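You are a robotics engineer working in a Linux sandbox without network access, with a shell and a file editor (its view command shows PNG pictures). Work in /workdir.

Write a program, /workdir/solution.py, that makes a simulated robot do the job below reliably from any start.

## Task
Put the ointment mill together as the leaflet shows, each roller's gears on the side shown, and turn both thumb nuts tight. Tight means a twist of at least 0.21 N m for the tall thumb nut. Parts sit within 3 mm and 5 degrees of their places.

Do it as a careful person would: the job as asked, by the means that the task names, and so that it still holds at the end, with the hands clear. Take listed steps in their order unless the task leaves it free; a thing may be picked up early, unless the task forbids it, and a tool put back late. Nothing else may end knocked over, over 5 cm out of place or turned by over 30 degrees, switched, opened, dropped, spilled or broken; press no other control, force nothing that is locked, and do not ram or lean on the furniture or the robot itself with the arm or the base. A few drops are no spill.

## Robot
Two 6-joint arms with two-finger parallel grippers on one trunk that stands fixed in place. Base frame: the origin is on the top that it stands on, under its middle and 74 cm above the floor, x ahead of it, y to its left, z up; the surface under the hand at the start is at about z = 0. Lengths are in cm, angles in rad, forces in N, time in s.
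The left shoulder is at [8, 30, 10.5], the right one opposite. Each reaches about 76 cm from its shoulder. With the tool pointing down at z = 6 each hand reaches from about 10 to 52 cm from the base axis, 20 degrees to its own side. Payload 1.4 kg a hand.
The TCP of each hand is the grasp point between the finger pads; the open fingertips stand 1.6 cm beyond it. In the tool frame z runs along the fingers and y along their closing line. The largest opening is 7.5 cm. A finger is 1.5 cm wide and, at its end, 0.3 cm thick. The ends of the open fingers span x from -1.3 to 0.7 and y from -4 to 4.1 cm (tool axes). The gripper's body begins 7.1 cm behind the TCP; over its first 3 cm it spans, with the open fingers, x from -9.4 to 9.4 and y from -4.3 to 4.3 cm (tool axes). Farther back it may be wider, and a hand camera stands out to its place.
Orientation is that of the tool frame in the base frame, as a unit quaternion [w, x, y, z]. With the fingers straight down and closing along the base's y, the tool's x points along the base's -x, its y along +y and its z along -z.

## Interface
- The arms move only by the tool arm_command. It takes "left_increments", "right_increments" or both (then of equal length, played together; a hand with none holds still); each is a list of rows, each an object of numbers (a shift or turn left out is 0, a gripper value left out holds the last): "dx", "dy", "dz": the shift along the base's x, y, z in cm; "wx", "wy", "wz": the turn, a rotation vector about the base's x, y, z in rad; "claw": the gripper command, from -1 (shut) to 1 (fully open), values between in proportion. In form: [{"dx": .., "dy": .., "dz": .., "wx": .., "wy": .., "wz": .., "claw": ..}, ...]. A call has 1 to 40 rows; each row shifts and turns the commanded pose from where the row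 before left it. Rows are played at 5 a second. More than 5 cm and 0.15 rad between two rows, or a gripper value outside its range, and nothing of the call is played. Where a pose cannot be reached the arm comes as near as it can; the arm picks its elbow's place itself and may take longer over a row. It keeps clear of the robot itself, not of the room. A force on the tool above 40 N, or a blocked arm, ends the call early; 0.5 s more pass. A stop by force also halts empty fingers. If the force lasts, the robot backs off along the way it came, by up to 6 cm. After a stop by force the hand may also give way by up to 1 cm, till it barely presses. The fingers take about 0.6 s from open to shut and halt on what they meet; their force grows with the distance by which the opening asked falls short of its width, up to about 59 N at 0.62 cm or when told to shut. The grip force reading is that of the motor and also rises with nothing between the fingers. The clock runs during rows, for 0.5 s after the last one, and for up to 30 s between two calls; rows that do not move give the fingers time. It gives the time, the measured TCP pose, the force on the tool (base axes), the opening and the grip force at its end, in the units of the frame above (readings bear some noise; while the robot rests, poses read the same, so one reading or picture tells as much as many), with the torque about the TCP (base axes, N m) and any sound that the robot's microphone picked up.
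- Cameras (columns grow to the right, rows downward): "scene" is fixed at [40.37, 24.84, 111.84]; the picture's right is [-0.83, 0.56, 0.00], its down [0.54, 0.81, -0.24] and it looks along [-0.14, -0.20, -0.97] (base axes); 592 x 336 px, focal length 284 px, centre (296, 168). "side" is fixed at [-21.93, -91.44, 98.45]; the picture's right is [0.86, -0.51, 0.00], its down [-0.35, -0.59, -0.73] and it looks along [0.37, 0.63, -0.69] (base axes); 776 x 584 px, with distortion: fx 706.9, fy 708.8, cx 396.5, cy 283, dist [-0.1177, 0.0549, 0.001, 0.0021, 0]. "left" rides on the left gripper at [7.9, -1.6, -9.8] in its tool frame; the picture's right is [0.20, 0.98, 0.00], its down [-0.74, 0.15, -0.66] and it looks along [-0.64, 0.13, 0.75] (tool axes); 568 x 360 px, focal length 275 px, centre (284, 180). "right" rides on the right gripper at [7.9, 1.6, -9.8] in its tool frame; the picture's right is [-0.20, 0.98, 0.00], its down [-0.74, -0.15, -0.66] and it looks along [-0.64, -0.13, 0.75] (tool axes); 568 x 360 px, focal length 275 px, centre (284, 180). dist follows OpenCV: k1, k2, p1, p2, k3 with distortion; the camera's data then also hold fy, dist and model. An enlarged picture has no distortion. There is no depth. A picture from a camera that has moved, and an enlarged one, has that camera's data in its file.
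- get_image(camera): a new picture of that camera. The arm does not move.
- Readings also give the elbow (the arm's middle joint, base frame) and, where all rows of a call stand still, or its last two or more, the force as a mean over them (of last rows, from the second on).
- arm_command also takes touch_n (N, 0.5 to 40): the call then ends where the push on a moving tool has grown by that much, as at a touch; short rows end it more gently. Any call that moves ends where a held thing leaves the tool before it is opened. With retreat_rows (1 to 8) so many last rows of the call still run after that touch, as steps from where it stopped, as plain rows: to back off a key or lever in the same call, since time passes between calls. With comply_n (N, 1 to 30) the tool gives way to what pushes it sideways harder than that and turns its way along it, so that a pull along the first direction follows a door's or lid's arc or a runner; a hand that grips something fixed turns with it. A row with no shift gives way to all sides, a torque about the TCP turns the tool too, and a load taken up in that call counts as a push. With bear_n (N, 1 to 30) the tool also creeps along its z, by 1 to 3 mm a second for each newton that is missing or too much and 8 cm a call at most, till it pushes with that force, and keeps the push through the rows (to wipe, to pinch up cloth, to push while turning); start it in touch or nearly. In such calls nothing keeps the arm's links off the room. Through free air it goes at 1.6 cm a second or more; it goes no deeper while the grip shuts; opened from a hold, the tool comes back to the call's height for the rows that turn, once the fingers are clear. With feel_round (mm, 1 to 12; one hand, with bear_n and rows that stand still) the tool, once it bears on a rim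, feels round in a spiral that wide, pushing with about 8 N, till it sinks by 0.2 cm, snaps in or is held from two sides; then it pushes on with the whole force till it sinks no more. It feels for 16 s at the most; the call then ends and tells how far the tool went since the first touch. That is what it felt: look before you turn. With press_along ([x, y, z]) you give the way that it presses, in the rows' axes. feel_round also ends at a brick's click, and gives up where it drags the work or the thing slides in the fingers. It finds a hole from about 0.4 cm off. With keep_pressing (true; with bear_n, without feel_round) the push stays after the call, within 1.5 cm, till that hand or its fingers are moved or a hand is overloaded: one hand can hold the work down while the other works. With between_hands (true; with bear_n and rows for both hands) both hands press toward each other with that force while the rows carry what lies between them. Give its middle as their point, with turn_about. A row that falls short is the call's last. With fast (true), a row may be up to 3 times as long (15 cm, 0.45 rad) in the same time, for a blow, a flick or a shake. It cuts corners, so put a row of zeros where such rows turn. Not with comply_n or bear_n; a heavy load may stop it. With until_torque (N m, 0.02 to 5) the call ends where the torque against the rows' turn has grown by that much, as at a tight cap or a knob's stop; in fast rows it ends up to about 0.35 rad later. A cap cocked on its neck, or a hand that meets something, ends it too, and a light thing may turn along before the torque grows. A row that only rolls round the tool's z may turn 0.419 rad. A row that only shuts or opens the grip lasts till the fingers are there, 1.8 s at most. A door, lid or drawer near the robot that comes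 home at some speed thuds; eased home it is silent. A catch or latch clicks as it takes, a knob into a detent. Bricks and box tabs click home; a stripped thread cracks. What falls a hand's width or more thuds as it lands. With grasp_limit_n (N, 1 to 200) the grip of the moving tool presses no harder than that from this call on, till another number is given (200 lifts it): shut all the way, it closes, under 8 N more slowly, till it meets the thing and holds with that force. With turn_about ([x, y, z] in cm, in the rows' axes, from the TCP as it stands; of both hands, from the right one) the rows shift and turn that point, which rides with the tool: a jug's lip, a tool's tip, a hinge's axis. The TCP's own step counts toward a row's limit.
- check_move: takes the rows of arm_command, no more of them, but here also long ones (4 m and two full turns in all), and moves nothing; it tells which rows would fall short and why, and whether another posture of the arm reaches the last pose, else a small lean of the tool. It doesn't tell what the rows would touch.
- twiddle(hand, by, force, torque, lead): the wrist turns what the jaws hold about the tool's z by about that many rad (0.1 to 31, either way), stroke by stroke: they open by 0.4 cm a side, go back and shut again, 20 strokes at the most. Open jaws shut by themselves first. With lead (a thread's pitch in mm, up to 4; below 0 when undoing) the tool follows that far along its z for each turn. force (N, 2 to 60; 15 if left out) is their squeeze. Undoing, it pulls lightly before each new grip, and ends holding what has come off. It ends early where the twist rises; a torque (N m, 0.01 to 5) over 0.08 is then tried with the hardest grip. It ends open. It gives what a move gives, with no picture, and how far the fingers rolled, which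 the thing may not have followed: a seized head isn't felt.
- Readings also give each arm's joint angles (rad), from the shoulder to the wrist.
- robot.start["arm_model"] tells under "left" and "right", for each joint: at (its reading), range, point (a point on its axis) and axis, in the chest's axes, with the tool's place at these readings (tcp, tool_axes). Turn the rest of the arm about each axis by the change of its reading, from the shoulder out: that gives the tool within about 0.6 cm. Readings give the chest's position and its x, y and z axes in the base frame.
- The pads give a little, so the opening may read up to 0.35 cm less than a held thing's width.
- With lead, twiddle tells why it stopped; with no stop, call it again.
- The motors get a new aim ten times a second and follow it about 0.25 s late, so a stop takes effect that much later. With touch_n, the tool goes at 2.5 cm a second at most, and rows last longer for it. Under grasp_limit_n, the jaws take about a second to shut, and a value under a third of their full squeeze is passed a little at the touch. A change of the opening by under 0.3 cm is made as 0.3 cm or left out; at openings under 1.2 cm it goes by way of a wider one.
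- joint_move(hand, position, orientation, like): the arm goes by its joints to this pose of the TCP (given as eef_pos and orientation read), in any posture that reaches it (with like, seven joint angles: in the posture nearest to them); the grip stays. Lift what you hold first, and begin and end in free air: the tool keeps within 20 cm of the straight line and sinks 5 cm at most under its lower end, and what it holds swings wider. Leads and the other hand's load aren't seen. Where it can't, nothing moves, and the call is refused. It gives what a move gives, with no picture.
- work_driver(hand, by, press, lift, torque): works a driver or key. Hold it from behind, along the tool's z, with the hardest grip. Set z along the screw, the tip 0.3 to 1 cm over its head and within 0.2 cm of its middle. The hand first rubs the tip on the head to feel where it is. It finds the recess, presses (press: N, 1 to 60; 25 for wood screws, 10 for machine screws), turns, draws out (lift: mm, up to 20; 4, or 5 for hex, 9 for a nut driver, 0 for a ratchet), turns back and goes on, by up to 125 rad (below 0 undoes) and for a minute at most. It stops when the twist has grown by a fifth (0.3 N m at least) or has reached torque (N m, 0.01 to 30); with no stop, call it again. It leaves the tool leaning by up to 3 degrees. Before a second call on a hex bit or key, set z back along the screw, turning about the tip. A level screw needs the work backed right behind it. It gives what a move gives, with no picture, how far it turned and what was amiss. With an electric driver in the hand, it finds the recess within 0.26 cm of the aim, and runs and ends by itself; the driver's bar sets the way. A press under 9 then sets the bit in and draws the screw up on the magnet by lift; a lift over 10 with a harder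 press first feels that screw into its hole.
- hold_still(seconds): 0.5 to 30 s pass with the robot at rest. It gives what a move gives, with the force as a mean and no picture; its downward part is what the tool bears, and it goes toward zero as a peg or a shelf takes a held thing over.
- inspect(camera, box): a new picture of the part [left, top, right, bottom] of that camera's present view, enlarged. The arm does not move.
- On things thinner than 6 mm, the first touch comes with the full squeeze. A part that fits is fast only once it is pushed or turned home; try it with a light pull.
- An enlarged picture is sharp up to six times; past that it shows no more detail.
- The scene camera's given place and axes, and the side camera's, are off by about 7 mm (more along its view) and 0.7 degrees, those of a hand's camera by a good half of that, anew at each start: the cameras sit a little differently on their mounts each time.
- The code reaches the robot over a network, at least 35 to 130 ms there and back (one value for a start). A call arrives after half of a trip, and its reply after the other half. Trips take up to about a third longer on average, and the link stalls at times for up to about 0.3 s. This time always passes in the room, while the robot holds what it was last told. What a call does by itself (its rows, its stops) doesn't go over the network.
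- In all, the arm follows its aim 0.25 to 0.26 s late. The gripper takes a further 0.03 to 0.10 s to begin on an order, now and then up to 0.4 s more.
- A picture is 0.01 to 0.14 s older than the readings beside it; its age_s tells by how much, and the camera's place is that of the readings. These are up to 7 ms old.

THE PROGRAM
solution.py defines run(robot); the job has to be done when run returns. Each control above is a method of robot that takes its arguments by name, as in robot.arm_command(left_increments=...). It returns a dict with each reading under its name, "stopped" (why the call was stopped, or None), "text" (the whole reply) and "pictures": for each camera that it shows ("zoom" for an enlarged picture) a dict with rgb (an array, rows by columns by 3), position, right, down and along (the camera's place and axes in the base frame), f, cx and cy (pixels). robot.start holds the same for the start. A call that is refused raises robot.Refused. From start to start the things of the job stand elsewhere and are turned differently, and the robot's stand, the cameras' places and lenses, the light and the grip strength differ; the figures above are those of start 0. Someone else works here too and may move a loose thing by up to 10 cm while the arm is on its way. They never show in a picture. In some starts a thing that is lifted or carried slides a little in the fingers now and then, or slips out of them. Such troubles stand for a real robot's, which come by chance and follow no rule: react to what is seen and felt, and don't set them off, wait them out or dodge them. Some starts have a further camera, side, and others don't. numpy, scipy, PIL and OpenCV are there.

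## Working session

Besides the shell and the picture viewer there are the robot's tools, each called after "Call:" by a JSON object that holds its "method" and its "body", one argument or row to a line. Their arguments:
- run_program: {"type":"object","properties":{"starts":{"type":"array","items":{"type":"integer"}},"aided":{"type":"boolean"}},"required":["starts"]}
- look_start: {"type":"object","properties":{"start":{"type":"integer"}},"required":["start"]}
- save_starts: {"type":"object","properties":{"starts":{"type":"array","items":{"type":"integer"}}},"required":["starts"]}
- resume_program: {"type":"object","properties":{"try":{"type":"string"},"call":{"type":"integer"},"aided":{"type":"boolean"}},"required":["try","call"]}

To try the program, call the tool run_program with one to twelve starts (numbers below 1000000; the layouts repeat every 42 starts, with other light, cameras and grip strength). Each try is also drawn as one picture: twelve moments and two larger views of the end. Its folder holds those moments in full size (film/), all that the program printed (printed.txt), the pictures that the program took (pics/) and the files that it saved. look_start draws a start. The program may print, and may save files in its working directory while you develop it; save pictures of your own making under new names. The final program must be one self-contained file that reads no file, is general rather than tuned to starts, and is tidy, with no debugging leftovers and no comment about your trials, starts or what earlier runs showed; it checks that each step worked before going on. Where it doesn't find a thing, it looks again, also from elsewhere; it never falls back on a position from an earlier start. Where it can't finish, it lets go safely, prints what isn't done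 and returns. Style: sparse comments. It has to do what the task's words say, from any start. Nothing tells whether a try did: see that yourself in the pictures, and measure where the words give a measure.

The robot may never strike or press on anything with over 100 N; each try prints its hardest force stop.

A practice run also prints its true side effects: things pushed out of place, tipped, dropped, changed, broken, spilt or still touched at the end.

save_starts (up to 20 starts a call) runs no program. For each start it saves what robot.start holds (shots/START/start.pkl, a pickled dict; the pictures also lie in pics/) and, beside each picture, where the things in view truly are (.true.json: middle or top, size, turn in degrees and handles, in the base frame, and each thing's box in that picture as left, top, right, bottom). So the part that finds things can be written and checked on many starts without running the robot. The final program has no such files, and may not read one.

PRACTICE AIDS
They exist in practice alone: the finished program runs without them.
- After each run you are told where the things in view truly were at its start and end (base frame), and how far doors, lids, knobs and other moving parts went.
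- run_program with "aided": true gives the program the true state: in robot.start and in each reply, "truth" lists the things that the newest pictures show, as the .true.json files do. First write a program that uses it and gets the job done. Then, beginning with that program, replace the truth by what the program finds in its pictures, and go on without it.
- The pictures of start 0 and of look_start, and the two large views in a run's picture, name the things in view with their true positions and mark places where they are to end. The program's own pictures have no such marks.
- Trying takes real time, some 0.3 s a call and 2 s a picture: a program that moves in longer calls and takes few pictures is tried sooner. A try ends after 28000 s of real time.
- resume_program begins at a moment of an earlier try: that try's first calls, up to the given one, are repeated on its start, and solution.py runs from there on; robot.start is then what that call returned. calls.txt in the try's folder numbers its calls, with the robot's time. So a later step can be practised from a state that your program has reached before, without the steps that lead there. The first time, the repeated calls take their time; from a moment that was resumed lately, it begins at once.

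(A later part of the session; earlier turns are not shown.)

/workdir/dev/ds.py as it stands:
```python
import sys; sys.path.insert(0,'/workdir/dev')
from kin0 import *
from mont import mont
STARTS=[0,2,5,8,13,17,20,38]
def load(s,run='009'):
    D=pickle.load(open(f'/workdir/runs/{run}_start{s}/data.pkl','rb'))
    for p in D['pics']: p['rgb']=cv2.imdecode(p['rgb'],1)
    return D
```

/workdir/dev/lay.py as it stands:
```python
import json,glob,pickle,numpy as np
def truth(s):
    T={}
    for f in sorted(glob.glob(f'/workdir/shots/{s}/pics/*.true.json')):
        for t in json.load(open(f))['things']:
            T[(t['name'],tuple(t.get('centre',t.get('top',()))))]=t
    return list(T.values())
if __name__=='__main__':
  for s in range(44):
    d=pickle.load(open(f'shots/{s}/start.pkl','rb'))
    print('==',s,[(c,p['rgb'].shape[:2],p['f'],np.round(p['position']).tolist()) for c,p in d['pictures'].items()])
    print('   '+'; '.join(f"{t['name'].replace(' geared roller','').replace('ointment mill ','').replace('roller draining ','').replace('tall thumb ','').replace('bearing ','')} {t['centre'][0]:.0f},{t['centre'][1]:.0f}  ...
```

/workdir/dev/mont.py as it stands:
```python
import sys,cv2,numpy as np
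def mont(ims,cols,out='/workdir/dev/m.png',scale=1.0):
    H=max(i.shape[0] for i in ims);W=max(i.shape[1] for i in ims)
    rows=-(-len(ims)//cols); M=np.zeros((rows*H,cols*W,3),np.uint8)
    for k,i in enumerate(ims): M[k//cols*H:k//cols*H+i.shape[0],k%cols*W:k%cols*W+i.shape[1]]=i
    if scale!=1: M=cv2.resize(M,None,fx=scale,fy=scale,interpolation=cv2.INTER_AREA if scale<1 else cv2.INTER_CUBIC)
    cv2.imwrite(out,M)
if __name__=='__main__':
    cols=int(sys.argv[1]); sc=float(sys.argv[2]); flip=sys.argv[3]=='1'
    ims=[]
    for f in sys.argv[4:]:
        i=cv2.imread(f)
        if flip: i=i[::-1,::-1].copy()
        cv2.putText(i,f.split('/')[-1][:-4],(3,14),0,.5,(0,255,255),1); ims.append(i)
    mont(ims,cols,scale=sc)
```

Call:
{"method": "run_program", "body": {
  "starts": [300,301,302,303,304,305,306,307,308,309,310,311],
  "aided": true
}}

```text
start 300: the program ran to its end; ended at 1733 s after 927 calls; force stops 0; side effects: none; picture: runs/034_start300/film.png
truly, at the start (base frame, cm): drip pan middle [23.1, -22.1, 0.9], turned -77.0 degrees; outlet chute middle [50.6, -30.8, 3.3], turned 112.0 degrees; feed hopper middle [15.7, -43.7, 1.9], turned 92.0 degrees; bearing bar middle [63.6, -31.2, 1.8], turned -47.0 degrees; bearing bar middle [41.2, -43.8, 1.8], turned 166.0 degrees; red geared roller middle [38.4, 23.3, 3.9], turned -1.0 degrees; yellow geared roller middle [37.6, 30.8, 3.9], turned -1.0 degrees; green geared roller middle [37.3, 15.8, 3.9], turned -1.0 degrees; tall thumb nut middle [50.2, 10.0, 1.5], turned 74.0 degrees; tall thumb nut middle [21.6, 23.5, 1.5], turned 58.0 degrees; roller draining rack middle [37.5, 25.7, 2.3], turned -1.0 degrees; leaflet middle [65.7, 5.1, 13.3], turned -90.0 degrees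; ointment mill frame middle [30.4, -5.0, 7.2], turned -90.0 degrees; cream base tub middle [69.9, 55.0, 7.0], turned -78.0 degrees
truly, at the end (base frame, cm): drip pan middle [32.7, -5.0, 3.9], turned -89.0 degrees; outlet chute middle [23.5, -5.1, 6.3], turned -90.0 degrees; feed hopper middle [35.0, -4.9, 12.6], turned -90.0 degrees; bearing bar middle [32.9, -11.2, 10.9], turned -90.0 degrees; bearing bar middle [32.9, 1.3, 10.9], turned -90.0 degrees; red geared roller middle [37.0, -5.9, 8.5], turned -90.0 degrees; yellow geared roller middle [32.9, -4.9, 8.5], turned -90.0 degrees; green geared roller middle [28.7, -5.0, 8.5], turned -90.0 degrees; tall thumb nut middle [35.0, 1.3, 14.6], turned -11.0 degrees; tall thumb nut middle [35.0, -11.2, 14.6], turned 64.0 degrees

start 301: the program ran to its end; ended at 1576 s after 840 calls; force stops 0; side effects: none; picture: runs/034_start301/film.png
truly, at the start (base frame, cm): drip pan middle [34.1, -17.0, 0.9], turned -76.0 degrees; outlet chute middle [48.0, -12.0, 3.3], turned -101.0 degrees; feed hopper middle [26.6, -38.3, 1.9], turned -77.0 degrees; bearing bar middle [53.4, -26.3, 1.8], turned 74.0 degrees; bearing bar middle [55.7, -34.5, 1.8], turned -116.0 degrees; red geared roller middle [37.0, 29.3, 3.9], turned 13.0 degrees; yellow geared roller middle [34.4, 36.4, 3.9], turned 13.0 degrees; green geared roller middle [37.8, 21.8, 3.9], turned 13.0 degrees; tall thumb nut middle [50.3, 26.4, 1.5], turned 145.0 degrees; roller draining rack middle [35.6, 31.5, 2.3], turned 13.0 degrees; ointment mill frame middle [30.4, 5.0, 7.2], turned -90.0 degrees; leaflet middle [66.3, 5.0, 13.3], turned -90.0 degrees; batch label box middle [69.9, -53.0, 2.5], turned -102.0 degrees
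truly, at the end (base frame, cm): drip pan middle [32.7, 4.9, 3.9], turned -90.0 degrees; outlet chute middle [23.6, 5.0, 6.3], turned -90.0 degrees; feed hopper middle [35.0, 5.0, 12.6], turned 90.0 degrees; bearing bar middle [33.0, 11.3, 10.9], turned -90.0 degrees; bearing bar middle [33.0, -1.3, 10.9], turned -90.0 degrees; red geared roller middle [37.0, 4.1, 8.5], turned -90.0 degrees; yellow geared roller middle [32.9, 5.0, 8.5], turned -90.0 degrees; green geared roller middle [28.7, 4.9, 8.5], turned -90.0 degrees; tall thumb nut middle [35.0, 11.3, 14.6], turned 93.0 degrees; tall thumb nut middle [35.0, -1.2, 14.6], turned 154.0 degrees

start 302: the program ran to its end; ended at 1731 s after 935 calls; force stops 0; side effects: none; picture: runs/034_start302/film.png
truly, at the start (base frame, cm): drip pan middle [14.5, -8.0, 0.9], turned -75.0 degrees; outlet chute middle [47.2, -10.7, 3.3], turned -75.0 degrees; feed hopper middle [24.9, -30.3, 1.9], turned 46.0 degrees; bearing bar middle [58.5, -34.8, 1.8], turned -129.0 degrees; bearing bar middle [40.2, -27.3, 1.8], turned -128.0 degrees; red geared roller middle [34.2, 33.7, 3.9], turned -1.0 degrees; yellow geared roller middle [33.3, 41.2, 3.9], turned -1.0 degrees; green geared roller middle [33.2, 26.2, 3.9], turned -1.0 degrees; tall thumb nut middle [58.8, 40.3, 1.5], turned 29.0 degrees; tall thumb nut middle [45.0, 48.2, 1.5], turned 179.0 degrees; roller draining rack middle [33.3, 36.2, 2.3], turned -1.0 degrees; batch label box middle [69.9, -48.0, 2.5], turned -102.0 degrees; ointment mill frame middle [30.4, 10.0, 7.2], turned -90.0 degrees
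truly, at the end (base frame, cm): drip pan middle [32.7, 10.0, 3.9], turned 91.0 degrees; outlet chute middle [47.2, -10.7, 3.3], turned -75.0 degrees; feed hopper middle [35.0, 10.1, 12.6], turned 90.0 degrees; bearing bar middle [33.0, 16.3, 10.9], turned -90.0 degrees; bearing bar middle [32.9, 3.7, 10.9], turned -90.0 degrees; red geared roller middle [37.1, 9.1, 8.5], turned -90.0 degrees; yellow geared roller middle [33.0, 9.9, 8.5], turned -90.0 degrees; green geared roller middle [28.7, 9.9, 8.5], turned -90.0 degrees; tall thumb nut middle [67.7, 36.5, 1.3], turned -55.0 degrees; tall thumb nut middle [35.0, 16.2, 14.6], turned 100.0 degrees; roller draining rack middle [33.3, 36.2, 2.3], turned -1.0 degrees; ointment mill frame middle [30.4, 10.0, 7.2], turned -90.0 degrees
d.name} from where it lies")
<run_path>.Trouble: no hand can bring the thumb nut from where it lies

start 303: the program ran to its end; ended at 1719 s after 917 calls; force stops 0; side effects: none; picture: runs/034_start303/film.png
truly, at the start (base frame, cm): drip pan middle [34.4, -23.0, 0.9], turned -7.0 degrees; outlet chute middle [46.4, -30.1, 3.3], turned 98.0 degrees; feed hopper middle [28.7, -47.5, 1.9], turned 75.0 degrees; bearing bar middle [21.4, -33.9, 1.8], turned -6.0 degrees; bearing bar middle [52.5, -46.1, 1.8], turned 164.0 degrees; red geared roller middle [38.5, 16.0, 3.9], turned -7.0 degrees; yellow geared roller middle [38.5, 23.6, 3.9], turned -7.0 degrees; green geared roller middle [36.6, 8.7, 3.9], turned -7.0 degrees; tall thumb nut middle [25.3, 47.6, 1.5], turned -85.0 degrees; tall thumb nut middle [52.9, 19.7, 1.5], turned 122.0 degrees; roller draining rack middle [37.9, 18.5, 2.3], turned -7.0 degrees; ointment mill frame middle [30.4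, -5.0, 7.2], turned -90.0 degrees; leaflet middle [63.8, -10.1, 13.3], turned -87.0 degrees; cream base tub middle [69.9, 55.0, 7.0], turned -78.0 degrees
truly, at the end (base frame, cm): drip pan middle [32.7, -5.1, 3.9], turned 90.0 degrees; outlet chute middle [23.6, -5.0, 6.3], turned -90.0 degrees; feed hopper middle [34.9, -4.9, 12.6], turned -90.0 degrees; bearing bar middle [32.9, -11.2, 10.9], turned -90.0 degrees; bearing bar middle [32.9, 1.3, 10.9], turned -90.0 degrees; red geared roller middle [37.0, -5.8, 8.5], turned -90.0 degrees; yellow geared roller middle [32.9, -4.9, 8.5], turned -90.0 degrees; green geared roller middle [28.7, -5.1, 8.5], turned -90.0 degrees; tall thumb nut middle [35.0, -11.3, 14.6], turned 97.0 degrees; tall thumb nut middle [35.0, 1.2, 14.6], turned 59.0 degrees

start 304: the program ran to its end; ended at 1642 s after 869 calls; force stops 0; side effects: none; picture: runs/034_start304/film.png
truly, at the start (base frame, cm): drip pan middle [38.1, -8.8, 0.9], turned -107.0 degrees; outlet chute middle [48.4, 9.7, 3.3], turned 63.0 degrees; feed hopper middle [14.1, -12.1, 1.9], turned -165.0 degrees; bearing bar middle [26.7, -31.7, 1.8], turned -141.0 degrees; bearing bar middle [51.8, -23.1, 1.8], turned 100.0 degrees; red geared roller middle [42.8, 41.1, 3.9], turned 16.0 degrees; yellow geared roller middle [39.8, 48.0, 3.9], turned 16.0 degrees; green geared roller middle [44.0, 33.6, 3.9], turned 16.0 degrees; tall thumb nut middle [20.6, 58.6, 1.5], turned 91.0 degrees; tall thumb nut middle [13.4, 40.2, 1.5], turned -60.0 degrees; roller draining rack middle [41.2, 43.2, 2.3], turned 16.0 degrees; ointment mill frame middle [30.4, 15.0, 7.2], turned -90.0 degrees; leaflet middle [65.7, 14.3, 13.3], turned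 -90.0 degrees; batch label box middle [69.9, -43.0, 2.5], turned -102.0 degrees
truly, at the end (base frame, cm): drip pan middle [32.8, 14.9, 3.9], turned -90.0 degrees; outlet chute middle [23.6, 15.0, 6.3], turned -90.0 degrees; feed hopper middle [34.9, 15.1, 12.6], turned -90.0 degrees; bearing bar middle [33.0, 8.8, 10.9], turned -90.0 degrees; bearing bar middle [32.9, 21.3, 10.9], turned -91.0 degrees; red geared roller middle [37.0, 14.2, 8.5], turned -90.0 degrees; yellow geared roller middle [32.9, 15.1, 8.5], turned -90.0 degrees; green geared roller middle [28.6, 14.9, 8.5], turned -90.0 degrees; tall thumb nut middle [35.0, 8.7, 14.6], turned -27.0 degrees; tall thumb nut middle [35.0, 21.2, 14.6], turned 26.0 degrees

start 305: the program ran to its end; ended at 2122 s after 1169 calls; force stops 0; side effects: none; picture: runs/034_start305/film.png
truly, at the start (base frame, cm): drip pan middle [20.2, -35.4, 0.9], turned -21.0 degrees; outlet chute middle [42.6, -37.9, 3.3], turned -83.0 degrees; feed hopper middle [12.3, -51.9, 1.9], turned -29.0 degrees; bearing bar middle [36.4, -64.3, 1.8], turned -53.0 degrees; bearing bar middle [57.0, -56.1, 1.8], turned -128.0 degrees; red geared roller middle [36.3, 15.7, 3.9], turned 7.0 degrees; yellow geared roller middle [34.4, 23.0, 3.9], turned 7.0 degrees; green geared roller middle [36.3, 8.1, 3.9], turned 7.0 degrees; tall thumb nut middle [58.6, 5.3, 1.5], turned -118.0 degrees; tall thumb nut middle [11.9, 2.6, 1.5], turned -2.0 degrees; roller draining rack middle [35.1, 18.0, 2.3], turned 7.0 degrees; ointment mill frame middle [30.4, -15.0, 7.2], turned -90.0 degrees; leaflet middle [62.9, -21.3, 13.3], turned -95.0 degrees; cream base tub middle [69.9, 45.0, 7.0], turned -78.0 degrees
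truly, at the end (base frame, cm): drip pan middle [32.7, -14.9, 3.9], turned 89.0 degrees; outlet chute middle [23.6, -14.9, 6.3], turned -90.0 degrees; feed hopper middle [35.0, -15.0, 12.6], turned -90.0 degrees; bearing bar middle [33.0, -8.7, 10.9], turned -90.0 degrees; bearing bar middle [32.9, -21.2, 10.9], turned -90.0 degrees; red geared roller middle [37.1, -15.9, 8.5], turned -90.0 degrees; yellow geared roller middle [32.8, -15.0, 8.5], turned -90.0 degrees; green geared roller middle [28.7, -15.1, 8.5], turned -90.0 degrees; tall thumb nut middle [35.0, -8.7, 14.6], turned -160.0 degrees; tall thumb nut middle [35.0, -21.2, 14.6], turned 106.0 degrees

start 306: the program ran to its end; ended at 1597 s after 880 calls; force stops 0; side effects: none; picture: runs/034_start306/film.png
truly, at the start (base frame, cm): drip pan middle [17.5, -12.4, 0.9], turned -169.0 degrees; outlet chute middle [40.9, -14.1, 3.3], turned 157.0 degrees; feed hopper middle [37.5, -33.9, 1.9], turned -125.0 degrees; bearing bar middle [46.8, -40.5, 1.8], turned -1.0 degrees; bearing bar middle [54.1, -18.1, 1.8], turned 180.0 degrees; red geared roller middle [34.7, 35.2, 3.9], turned -8.0 degrees; yellow geared roller middle [34.9, 42.7, 3.9], turned -8.0 degrees; green geared roller middle [32.7, 27.9, 3.9], turned -8.0 degrees; tall thumb nut middle [29.9, 20.8, 1.5], turned -86.0 degrees; tall thumb nut middle [45.4, 14.5, 1.5], turned 134.0 degrees; roller draining rack middle [34.1, 37.7, 2.3], turned -8.0 degrees; ointment mill frame middle [30.4, 5.0, 7.2], turned -90.0 degrees; leaflet middle [66.3, 5.0, 13.3], turned -90.0 degrees; batch label box middle [69.9, -53.0, 2.5], turned -102.0 degrees
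truly, at the end (base frame, cm): drip pan middle [32.5, 5.0, 3.9], turned -89.0 degrees; outlet chute middle [23.6, 4.9, 6.3], turned -90.0 degrees; feed hopper middle [35.1, 5.1, 12.6], turned -90.0 degrees; bearing bar middle [32.9, -1.3, 10.9], turned -90.0 degrees; bearing bar middle [32.9, 11.2, 10.9], turned -90.0 degrees; red geared roller middle [37.1, 4.1, 8.5], turned -90.0 degrees; yellow geared roller middle [33.0, 5.1, 8.5], turned -90.0 degrees; green geared roller middle [28.8, 5.1, 8.5], turned -90.0 degrees; tall thumb nut middle [35.0, 11.2, 14.6], turned -153.0 degrees; tall thumb nut middle [35.0, -1.3, 14.6], turned 67.0 degrees

start 307: the program ran to its end; ended at 1762 s after 904 calls; force stops 0; side effects: none; picture: runs/034_start307/film.png
truly, at the start (base frame, cm): drip pan middle [38.5, -10.4, 0.9], turned 25.0 degrees; outlet chute middle [42.1, 23.7, 3.3], turned 79.0 degrees; feed hopper middle [21.5, -8.2, 1.9], turned -54.0 degrees; bearing bar middle [54.9, -21.5, 1.8], turned 99.0 degrees; bearing bar middle [23.7, -28.8, 1.8], turned 54.0 degrees; red geared roller middle [26.6, 30.9, 3.9], turned 3.0 degrees; yellow geared roller middle [25.4, 38.4, 3.9], turned 3.0 degrees; green geared roller middle [26.1, 23.4, 3.9], turned 3.0 degrees; tall thumb nut middle [24.9, 51.4, 1.5], turned 163.0 degrees; tall thumb nut middle [39.2, 51.0, 1.5], turned -61.0 degrees; roller draining rack middle [25.6, 33.3, 2.3], turned 3.0 degrees; ointment mill frame middle [25.4, 10.0, 7.2], turned -90.0 degrees; leaflet middle [61.0, 7.4, 13.3], turned -90.0 degrees; batch label box middle [64.9, -48.0, 2.5], turned -102.0 degrees
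truly, at the end (base frame, cm): drip pan middle [27.7, 9.9, 3.9], turned 91.0 degrees; outlet chute middle [18.5, 9.9, 6.3], turned -90.0 degrees; feed hopper middle [30.1, 9.9, 12.6], turned -90.0 degrees; bearing bar middle [27.9, 16.3, 10.9], turned -90.0 degrees; bearing bar middle [27.9, 3.7, 10.9], turned -90.0 degrees; red geared roller middle [32.1, 9.1, 8.5], turned -90.0 degrees; yellow geared roller middle [27.9, 10.1, 8.5], turned -90.0 degrees; green geared roller middle [23.7, 9.9, 8.5], turned -90.0 degrees; tall thumb nut middle [30.0, 3.7, 14.6], turned 30.0 degrees; tall thumb nut middle [30.0, 16.2, 14.6], turned -153.0 degrees; roller draining rack middle [25.6, 33.3, 2.3], turned 3.0 degrees

start 308: the program ran to its end; ended at 1726 s after 938 calls; force stops 0; side effects: none; picture: runs/034_start308/film.png
truly, at the start (base frame, cm): drip pan middle [18.1, -18.1, 0.9], turned -147.0 degrees; outlet chute middle [48.7, -0.5, 3.3], turned 96.0 degrees; feed hopper middle [28.5, -37.5, 1.9], turned 120.0 degrees; bearing bar middle [39.7, -36.8, 1.8], turned 179.0 degrees; bearing bar middle [34.6, -13.2, 1.8], turned -174.0 degrees; red geared roller middle [44.7, 29.5, 3.9], turned -11.0 degrees; yellow geared roller middle [45.2, 37.1, 3.9], turned -11.0 degrees; green geared roller middle [42.5, 22.3, 3.9], turned -11.0 degrees; tall thumb nut middle [14.9, 23.3, 1.5], turned 98.0 degrees; tall thumb nut middle [16.5, 18.3, 1.5], turned 126.0 degrees; roller draining rack middle [44.3, 32.1, 2.3], turned -11.0 degrees; ointment mill frame middle [30.4, 5.0, 7.2], turned -90.0 degrees; leaflet middle [66.9, 3.6, 13.3], turned -91.0 degrees; batch label box middle [69.9, -53.0, 2.5], turned -102.0 degrees
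truly, at the end (base frame, cm): drip pan middle [32.7, 5.2, 3.9], turned -90.0 degrees; outlet chute middle [23.5, 5.0, 6.3], turned -90.0 degrees; feed hopper middle [35.0, 4.9, 12.6], turned -90.0 degrees; bearing bar middle [32.9, -1.2, 10.9], turned -90.0 degrees; bearing bar middle [32.9, 11.2, 10.9], turned -90.0 degrees; red geared roller middle [37.0, 4.0, 8.5], turned -90.0 degrees; yellow geared roller middle [33.0, 4.9, 8.5], turned -90.0 degrees; green geared roller middle [28.7, 5.1, 8.5], turned -90.0 degrees; tall thumb nut middle [35.0, 11.2, 14.6], turned 161.0 degrees; tall thumb nut middle [35.0, -1.3, 14.6], turned -172.0 degrees

start 309: the program ran to its end; ended at 1949 s after 969 calls; force stops 0; side effects: none; picture: runs/034_start309/film.png
truly, at the start (base frame, cm): drip pan middle [34.4, -35.0, 0.9], turned 118.0 degrees; outlet chute middle [50.1, -29.7, 3.3], turned 81.0 degrees; feed hopper middle [10.5, -48.6, 1.9], turned -162.0 degrees; bearing bar middle [40.2, -50.0, 1.8], turned 126.0 degrees; bearing bar middle [62.2, -44.1, 1.8], turned 60.0 degrees; red geared roller middle [28.5, 10.6, 3.9], turned -22.0 degrees; yellow geared roller middle [30.4, 17.9, 3.9], turned -22.0 degrees; green geared roller middle [24.9, 3.9, 3.9], turned -22.0 degrees; tall thumb nut middle [45.2, 22.5, 1.5], turned -8.0 degrees; tall thumb nut middle [47.1, 29.0, 1.5], turned 40.0 degrees; roller draining rack middle [28.5, 13.2, 2.3], turned -22.0 degrees; cream base tub middle [69.9, 45.0, 7.0], turned -78.0 degrees; ointment mill frame middle [30.4, -15.0, 7.2], turned -90.0 degrees
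truly, at the end (base frame, cm): drip pan middle [32.5, -15.0, 3.9], turned -89.0 degrees; outlet chute middle [23.6, -15.1, 6.3], turned -90.0 degrees; feed hopper middle [34.9, -15.1, 12.6], turned 90.0 degrees; bearing bar middle [32.9, -8.8, 10.9], turned -90.0 degrees; bearing bar middle [33.0, -21.3, 10.9], turned -90.0 degrees; red geared roller middle [37.1, -15.8, 8.5], turned -90.0 degrees; yellow geared roller middle [32.9, -15.0, 8.5], turned -90.0 degrees; green geared roller middle [28.7, -15.0, 8.5], turned -90.0 degrees; tall thumb nut middle [35.0, -8.8, 14.6], turned -109.0 degrees; tall thumb nut middle [35.0, -21.3, 14.6], turned -69.0 degrees

start 310: the program ran to its end; ended at 1569 s after 852 calls; force stops 0; side effects: none; picture: runs/034_start310/film.png
truly, at the start (base frame, cm): drip pan middle [13.1, 2.5, 0.9], turned 180.0 degrees; outlet chute middle [40.7, -6.4, 3.3], turned -34.0 degrees; feed hopper middle [23.0, -12.4, 1.9], turned 84.0 degrees; bearing bar middle [34.9, -33.3, 1.8], turned -98.0 degrees; bearing bar middle [56.1, -21.9, 1.8], turned -31.0 degrees; red geared roller middle [34.3, 48.1, 3.9], turned -22.0 degrees; yellow geared roller middle [36.3, 55.4, 3.9], turned -22.0 degrees; green geared roller middle [30.7, 41.4, 3.9], turned -22.0 degrees; tall thumb nut middle [47.2, 14.6, 1.5], turned -120.0 degrees; tall thumb nut middle [46.7, 25.1, 1.5], turned 77.0 degrees; roller draining rack middle [34.4, 50.7, 2.3], turned -22.0 degrees; batch label box middle [69.9, -43.0, 2.5], turned -102.0 degrees; ointment mill frame middle [30.4, 15.0, 7.2], turned -90.0 degrees
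truly, at the end (base frame, cm): drip pan middle [32.5, 15.2, 3.9], turned -89.0 degrees; outlet chute middle [23.6, 15.0, 6.3], turned -90.0 degrees; feed hopper middle [35.0, 14.9, 12.6], turned 90.0 degrees; bearing bar middle [32.9, 8.8, 10.9], turned -90.0 degrees; bearing bar middle [32.9, 21.3, 10.9], turned -90.0 degrees; red geared roller middle [37.2, 14.2, 8.5], turned -90.0 degrees; yellow geared roller middle [32.9, 14.9, 8.5], turned -90.0 degrees; green geared roller middle [28.7, 15.0, 8.5], turned -90.0 degrees; tall thumb nut middle [35.0, 21.2, 14.6], turned -74.0 degrees; tall thumb nut middle [35.0, 8.7, 14.6], turned 34.0 degrees; roller draining rack middle [34.4, 50.7, 2.3], turned -22.0 degrees

start 311: the program ran to its end; ended at 2071 s after 1240 calls; force stops 0; side effects: none; picture: runs/034_start311/film.png
truly, at the start (base frame, cm): drip pan middle [45.1, -33.3, 0.9], turned 146.0 degrees; outlet chute middle [44.0, -61.6, 3.3], turned 139.0 degrees; feed hopper middle [17.8, -58.9, 1.9], turned -8.0 degrees; bearing bar middle [16.0, -46.1, 1.8], turned -79.0 degrees; bearing bar middle [30.0, -47.8, 1.8], turned 164.0 degrees; red geared roller middle [34.2, 15.6, 3.9], turned 6.0 degrees; yellow geared roller middle [32.6, 23.0, 3.9], turned 6.0 degrees; green geared roller middle [34.0, 8.1, 3.9], turned 6.0 degrees; tall thumb nut middle [51.3, -12.5, 1.5], turned 178.0 degrees; tall thumb nut middle [44.9, -5.2, 1.5], turned -149.0 degrees; roller draining rack middle [33.0, 18.0, 2.3], turned 6.0 degrees; ointment mill frame middle [30.4, -15.0, 7.2], turned -90.0 degrees; leaflet middle [66.3, -15.0, 13.3], turned -90.0 degrees; cream base tub middle [69.9, 45.0, 7.0], turned -78.0 degrees
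truly, at the end (base frame, cm): drip pan middle [32.7, -15.1, 3.9], turned -90.0 degrees; outlet chute middle [23.6, -15.0, 6.3], turned -90.0 degrees; feed hopper middle [35.0, -15.1, 12.6], turned 89.0 degrees; bearing bar middle [32.9, -8.7, 10.9], turned -90.0 degrees; bearing bar middle [32.9, -21.3, 10.9], turned -90.0 degrees; red geared roller middle [37.1, -15.8, 8.5], turned -90.0 degrees; yellow geared roller middle [32.9, -15.1, 8.5], turned -90.0 degrees; green geared roller middle [28.7, -15.1, 8.5], turned -90.0 degrees; tall thumb nut middle [35.0, -21.2, 14.6], turned 106.0 degrees; tall thumb nut middle [35.0, -8.7, 14.6], turned -136.0 degrees
```

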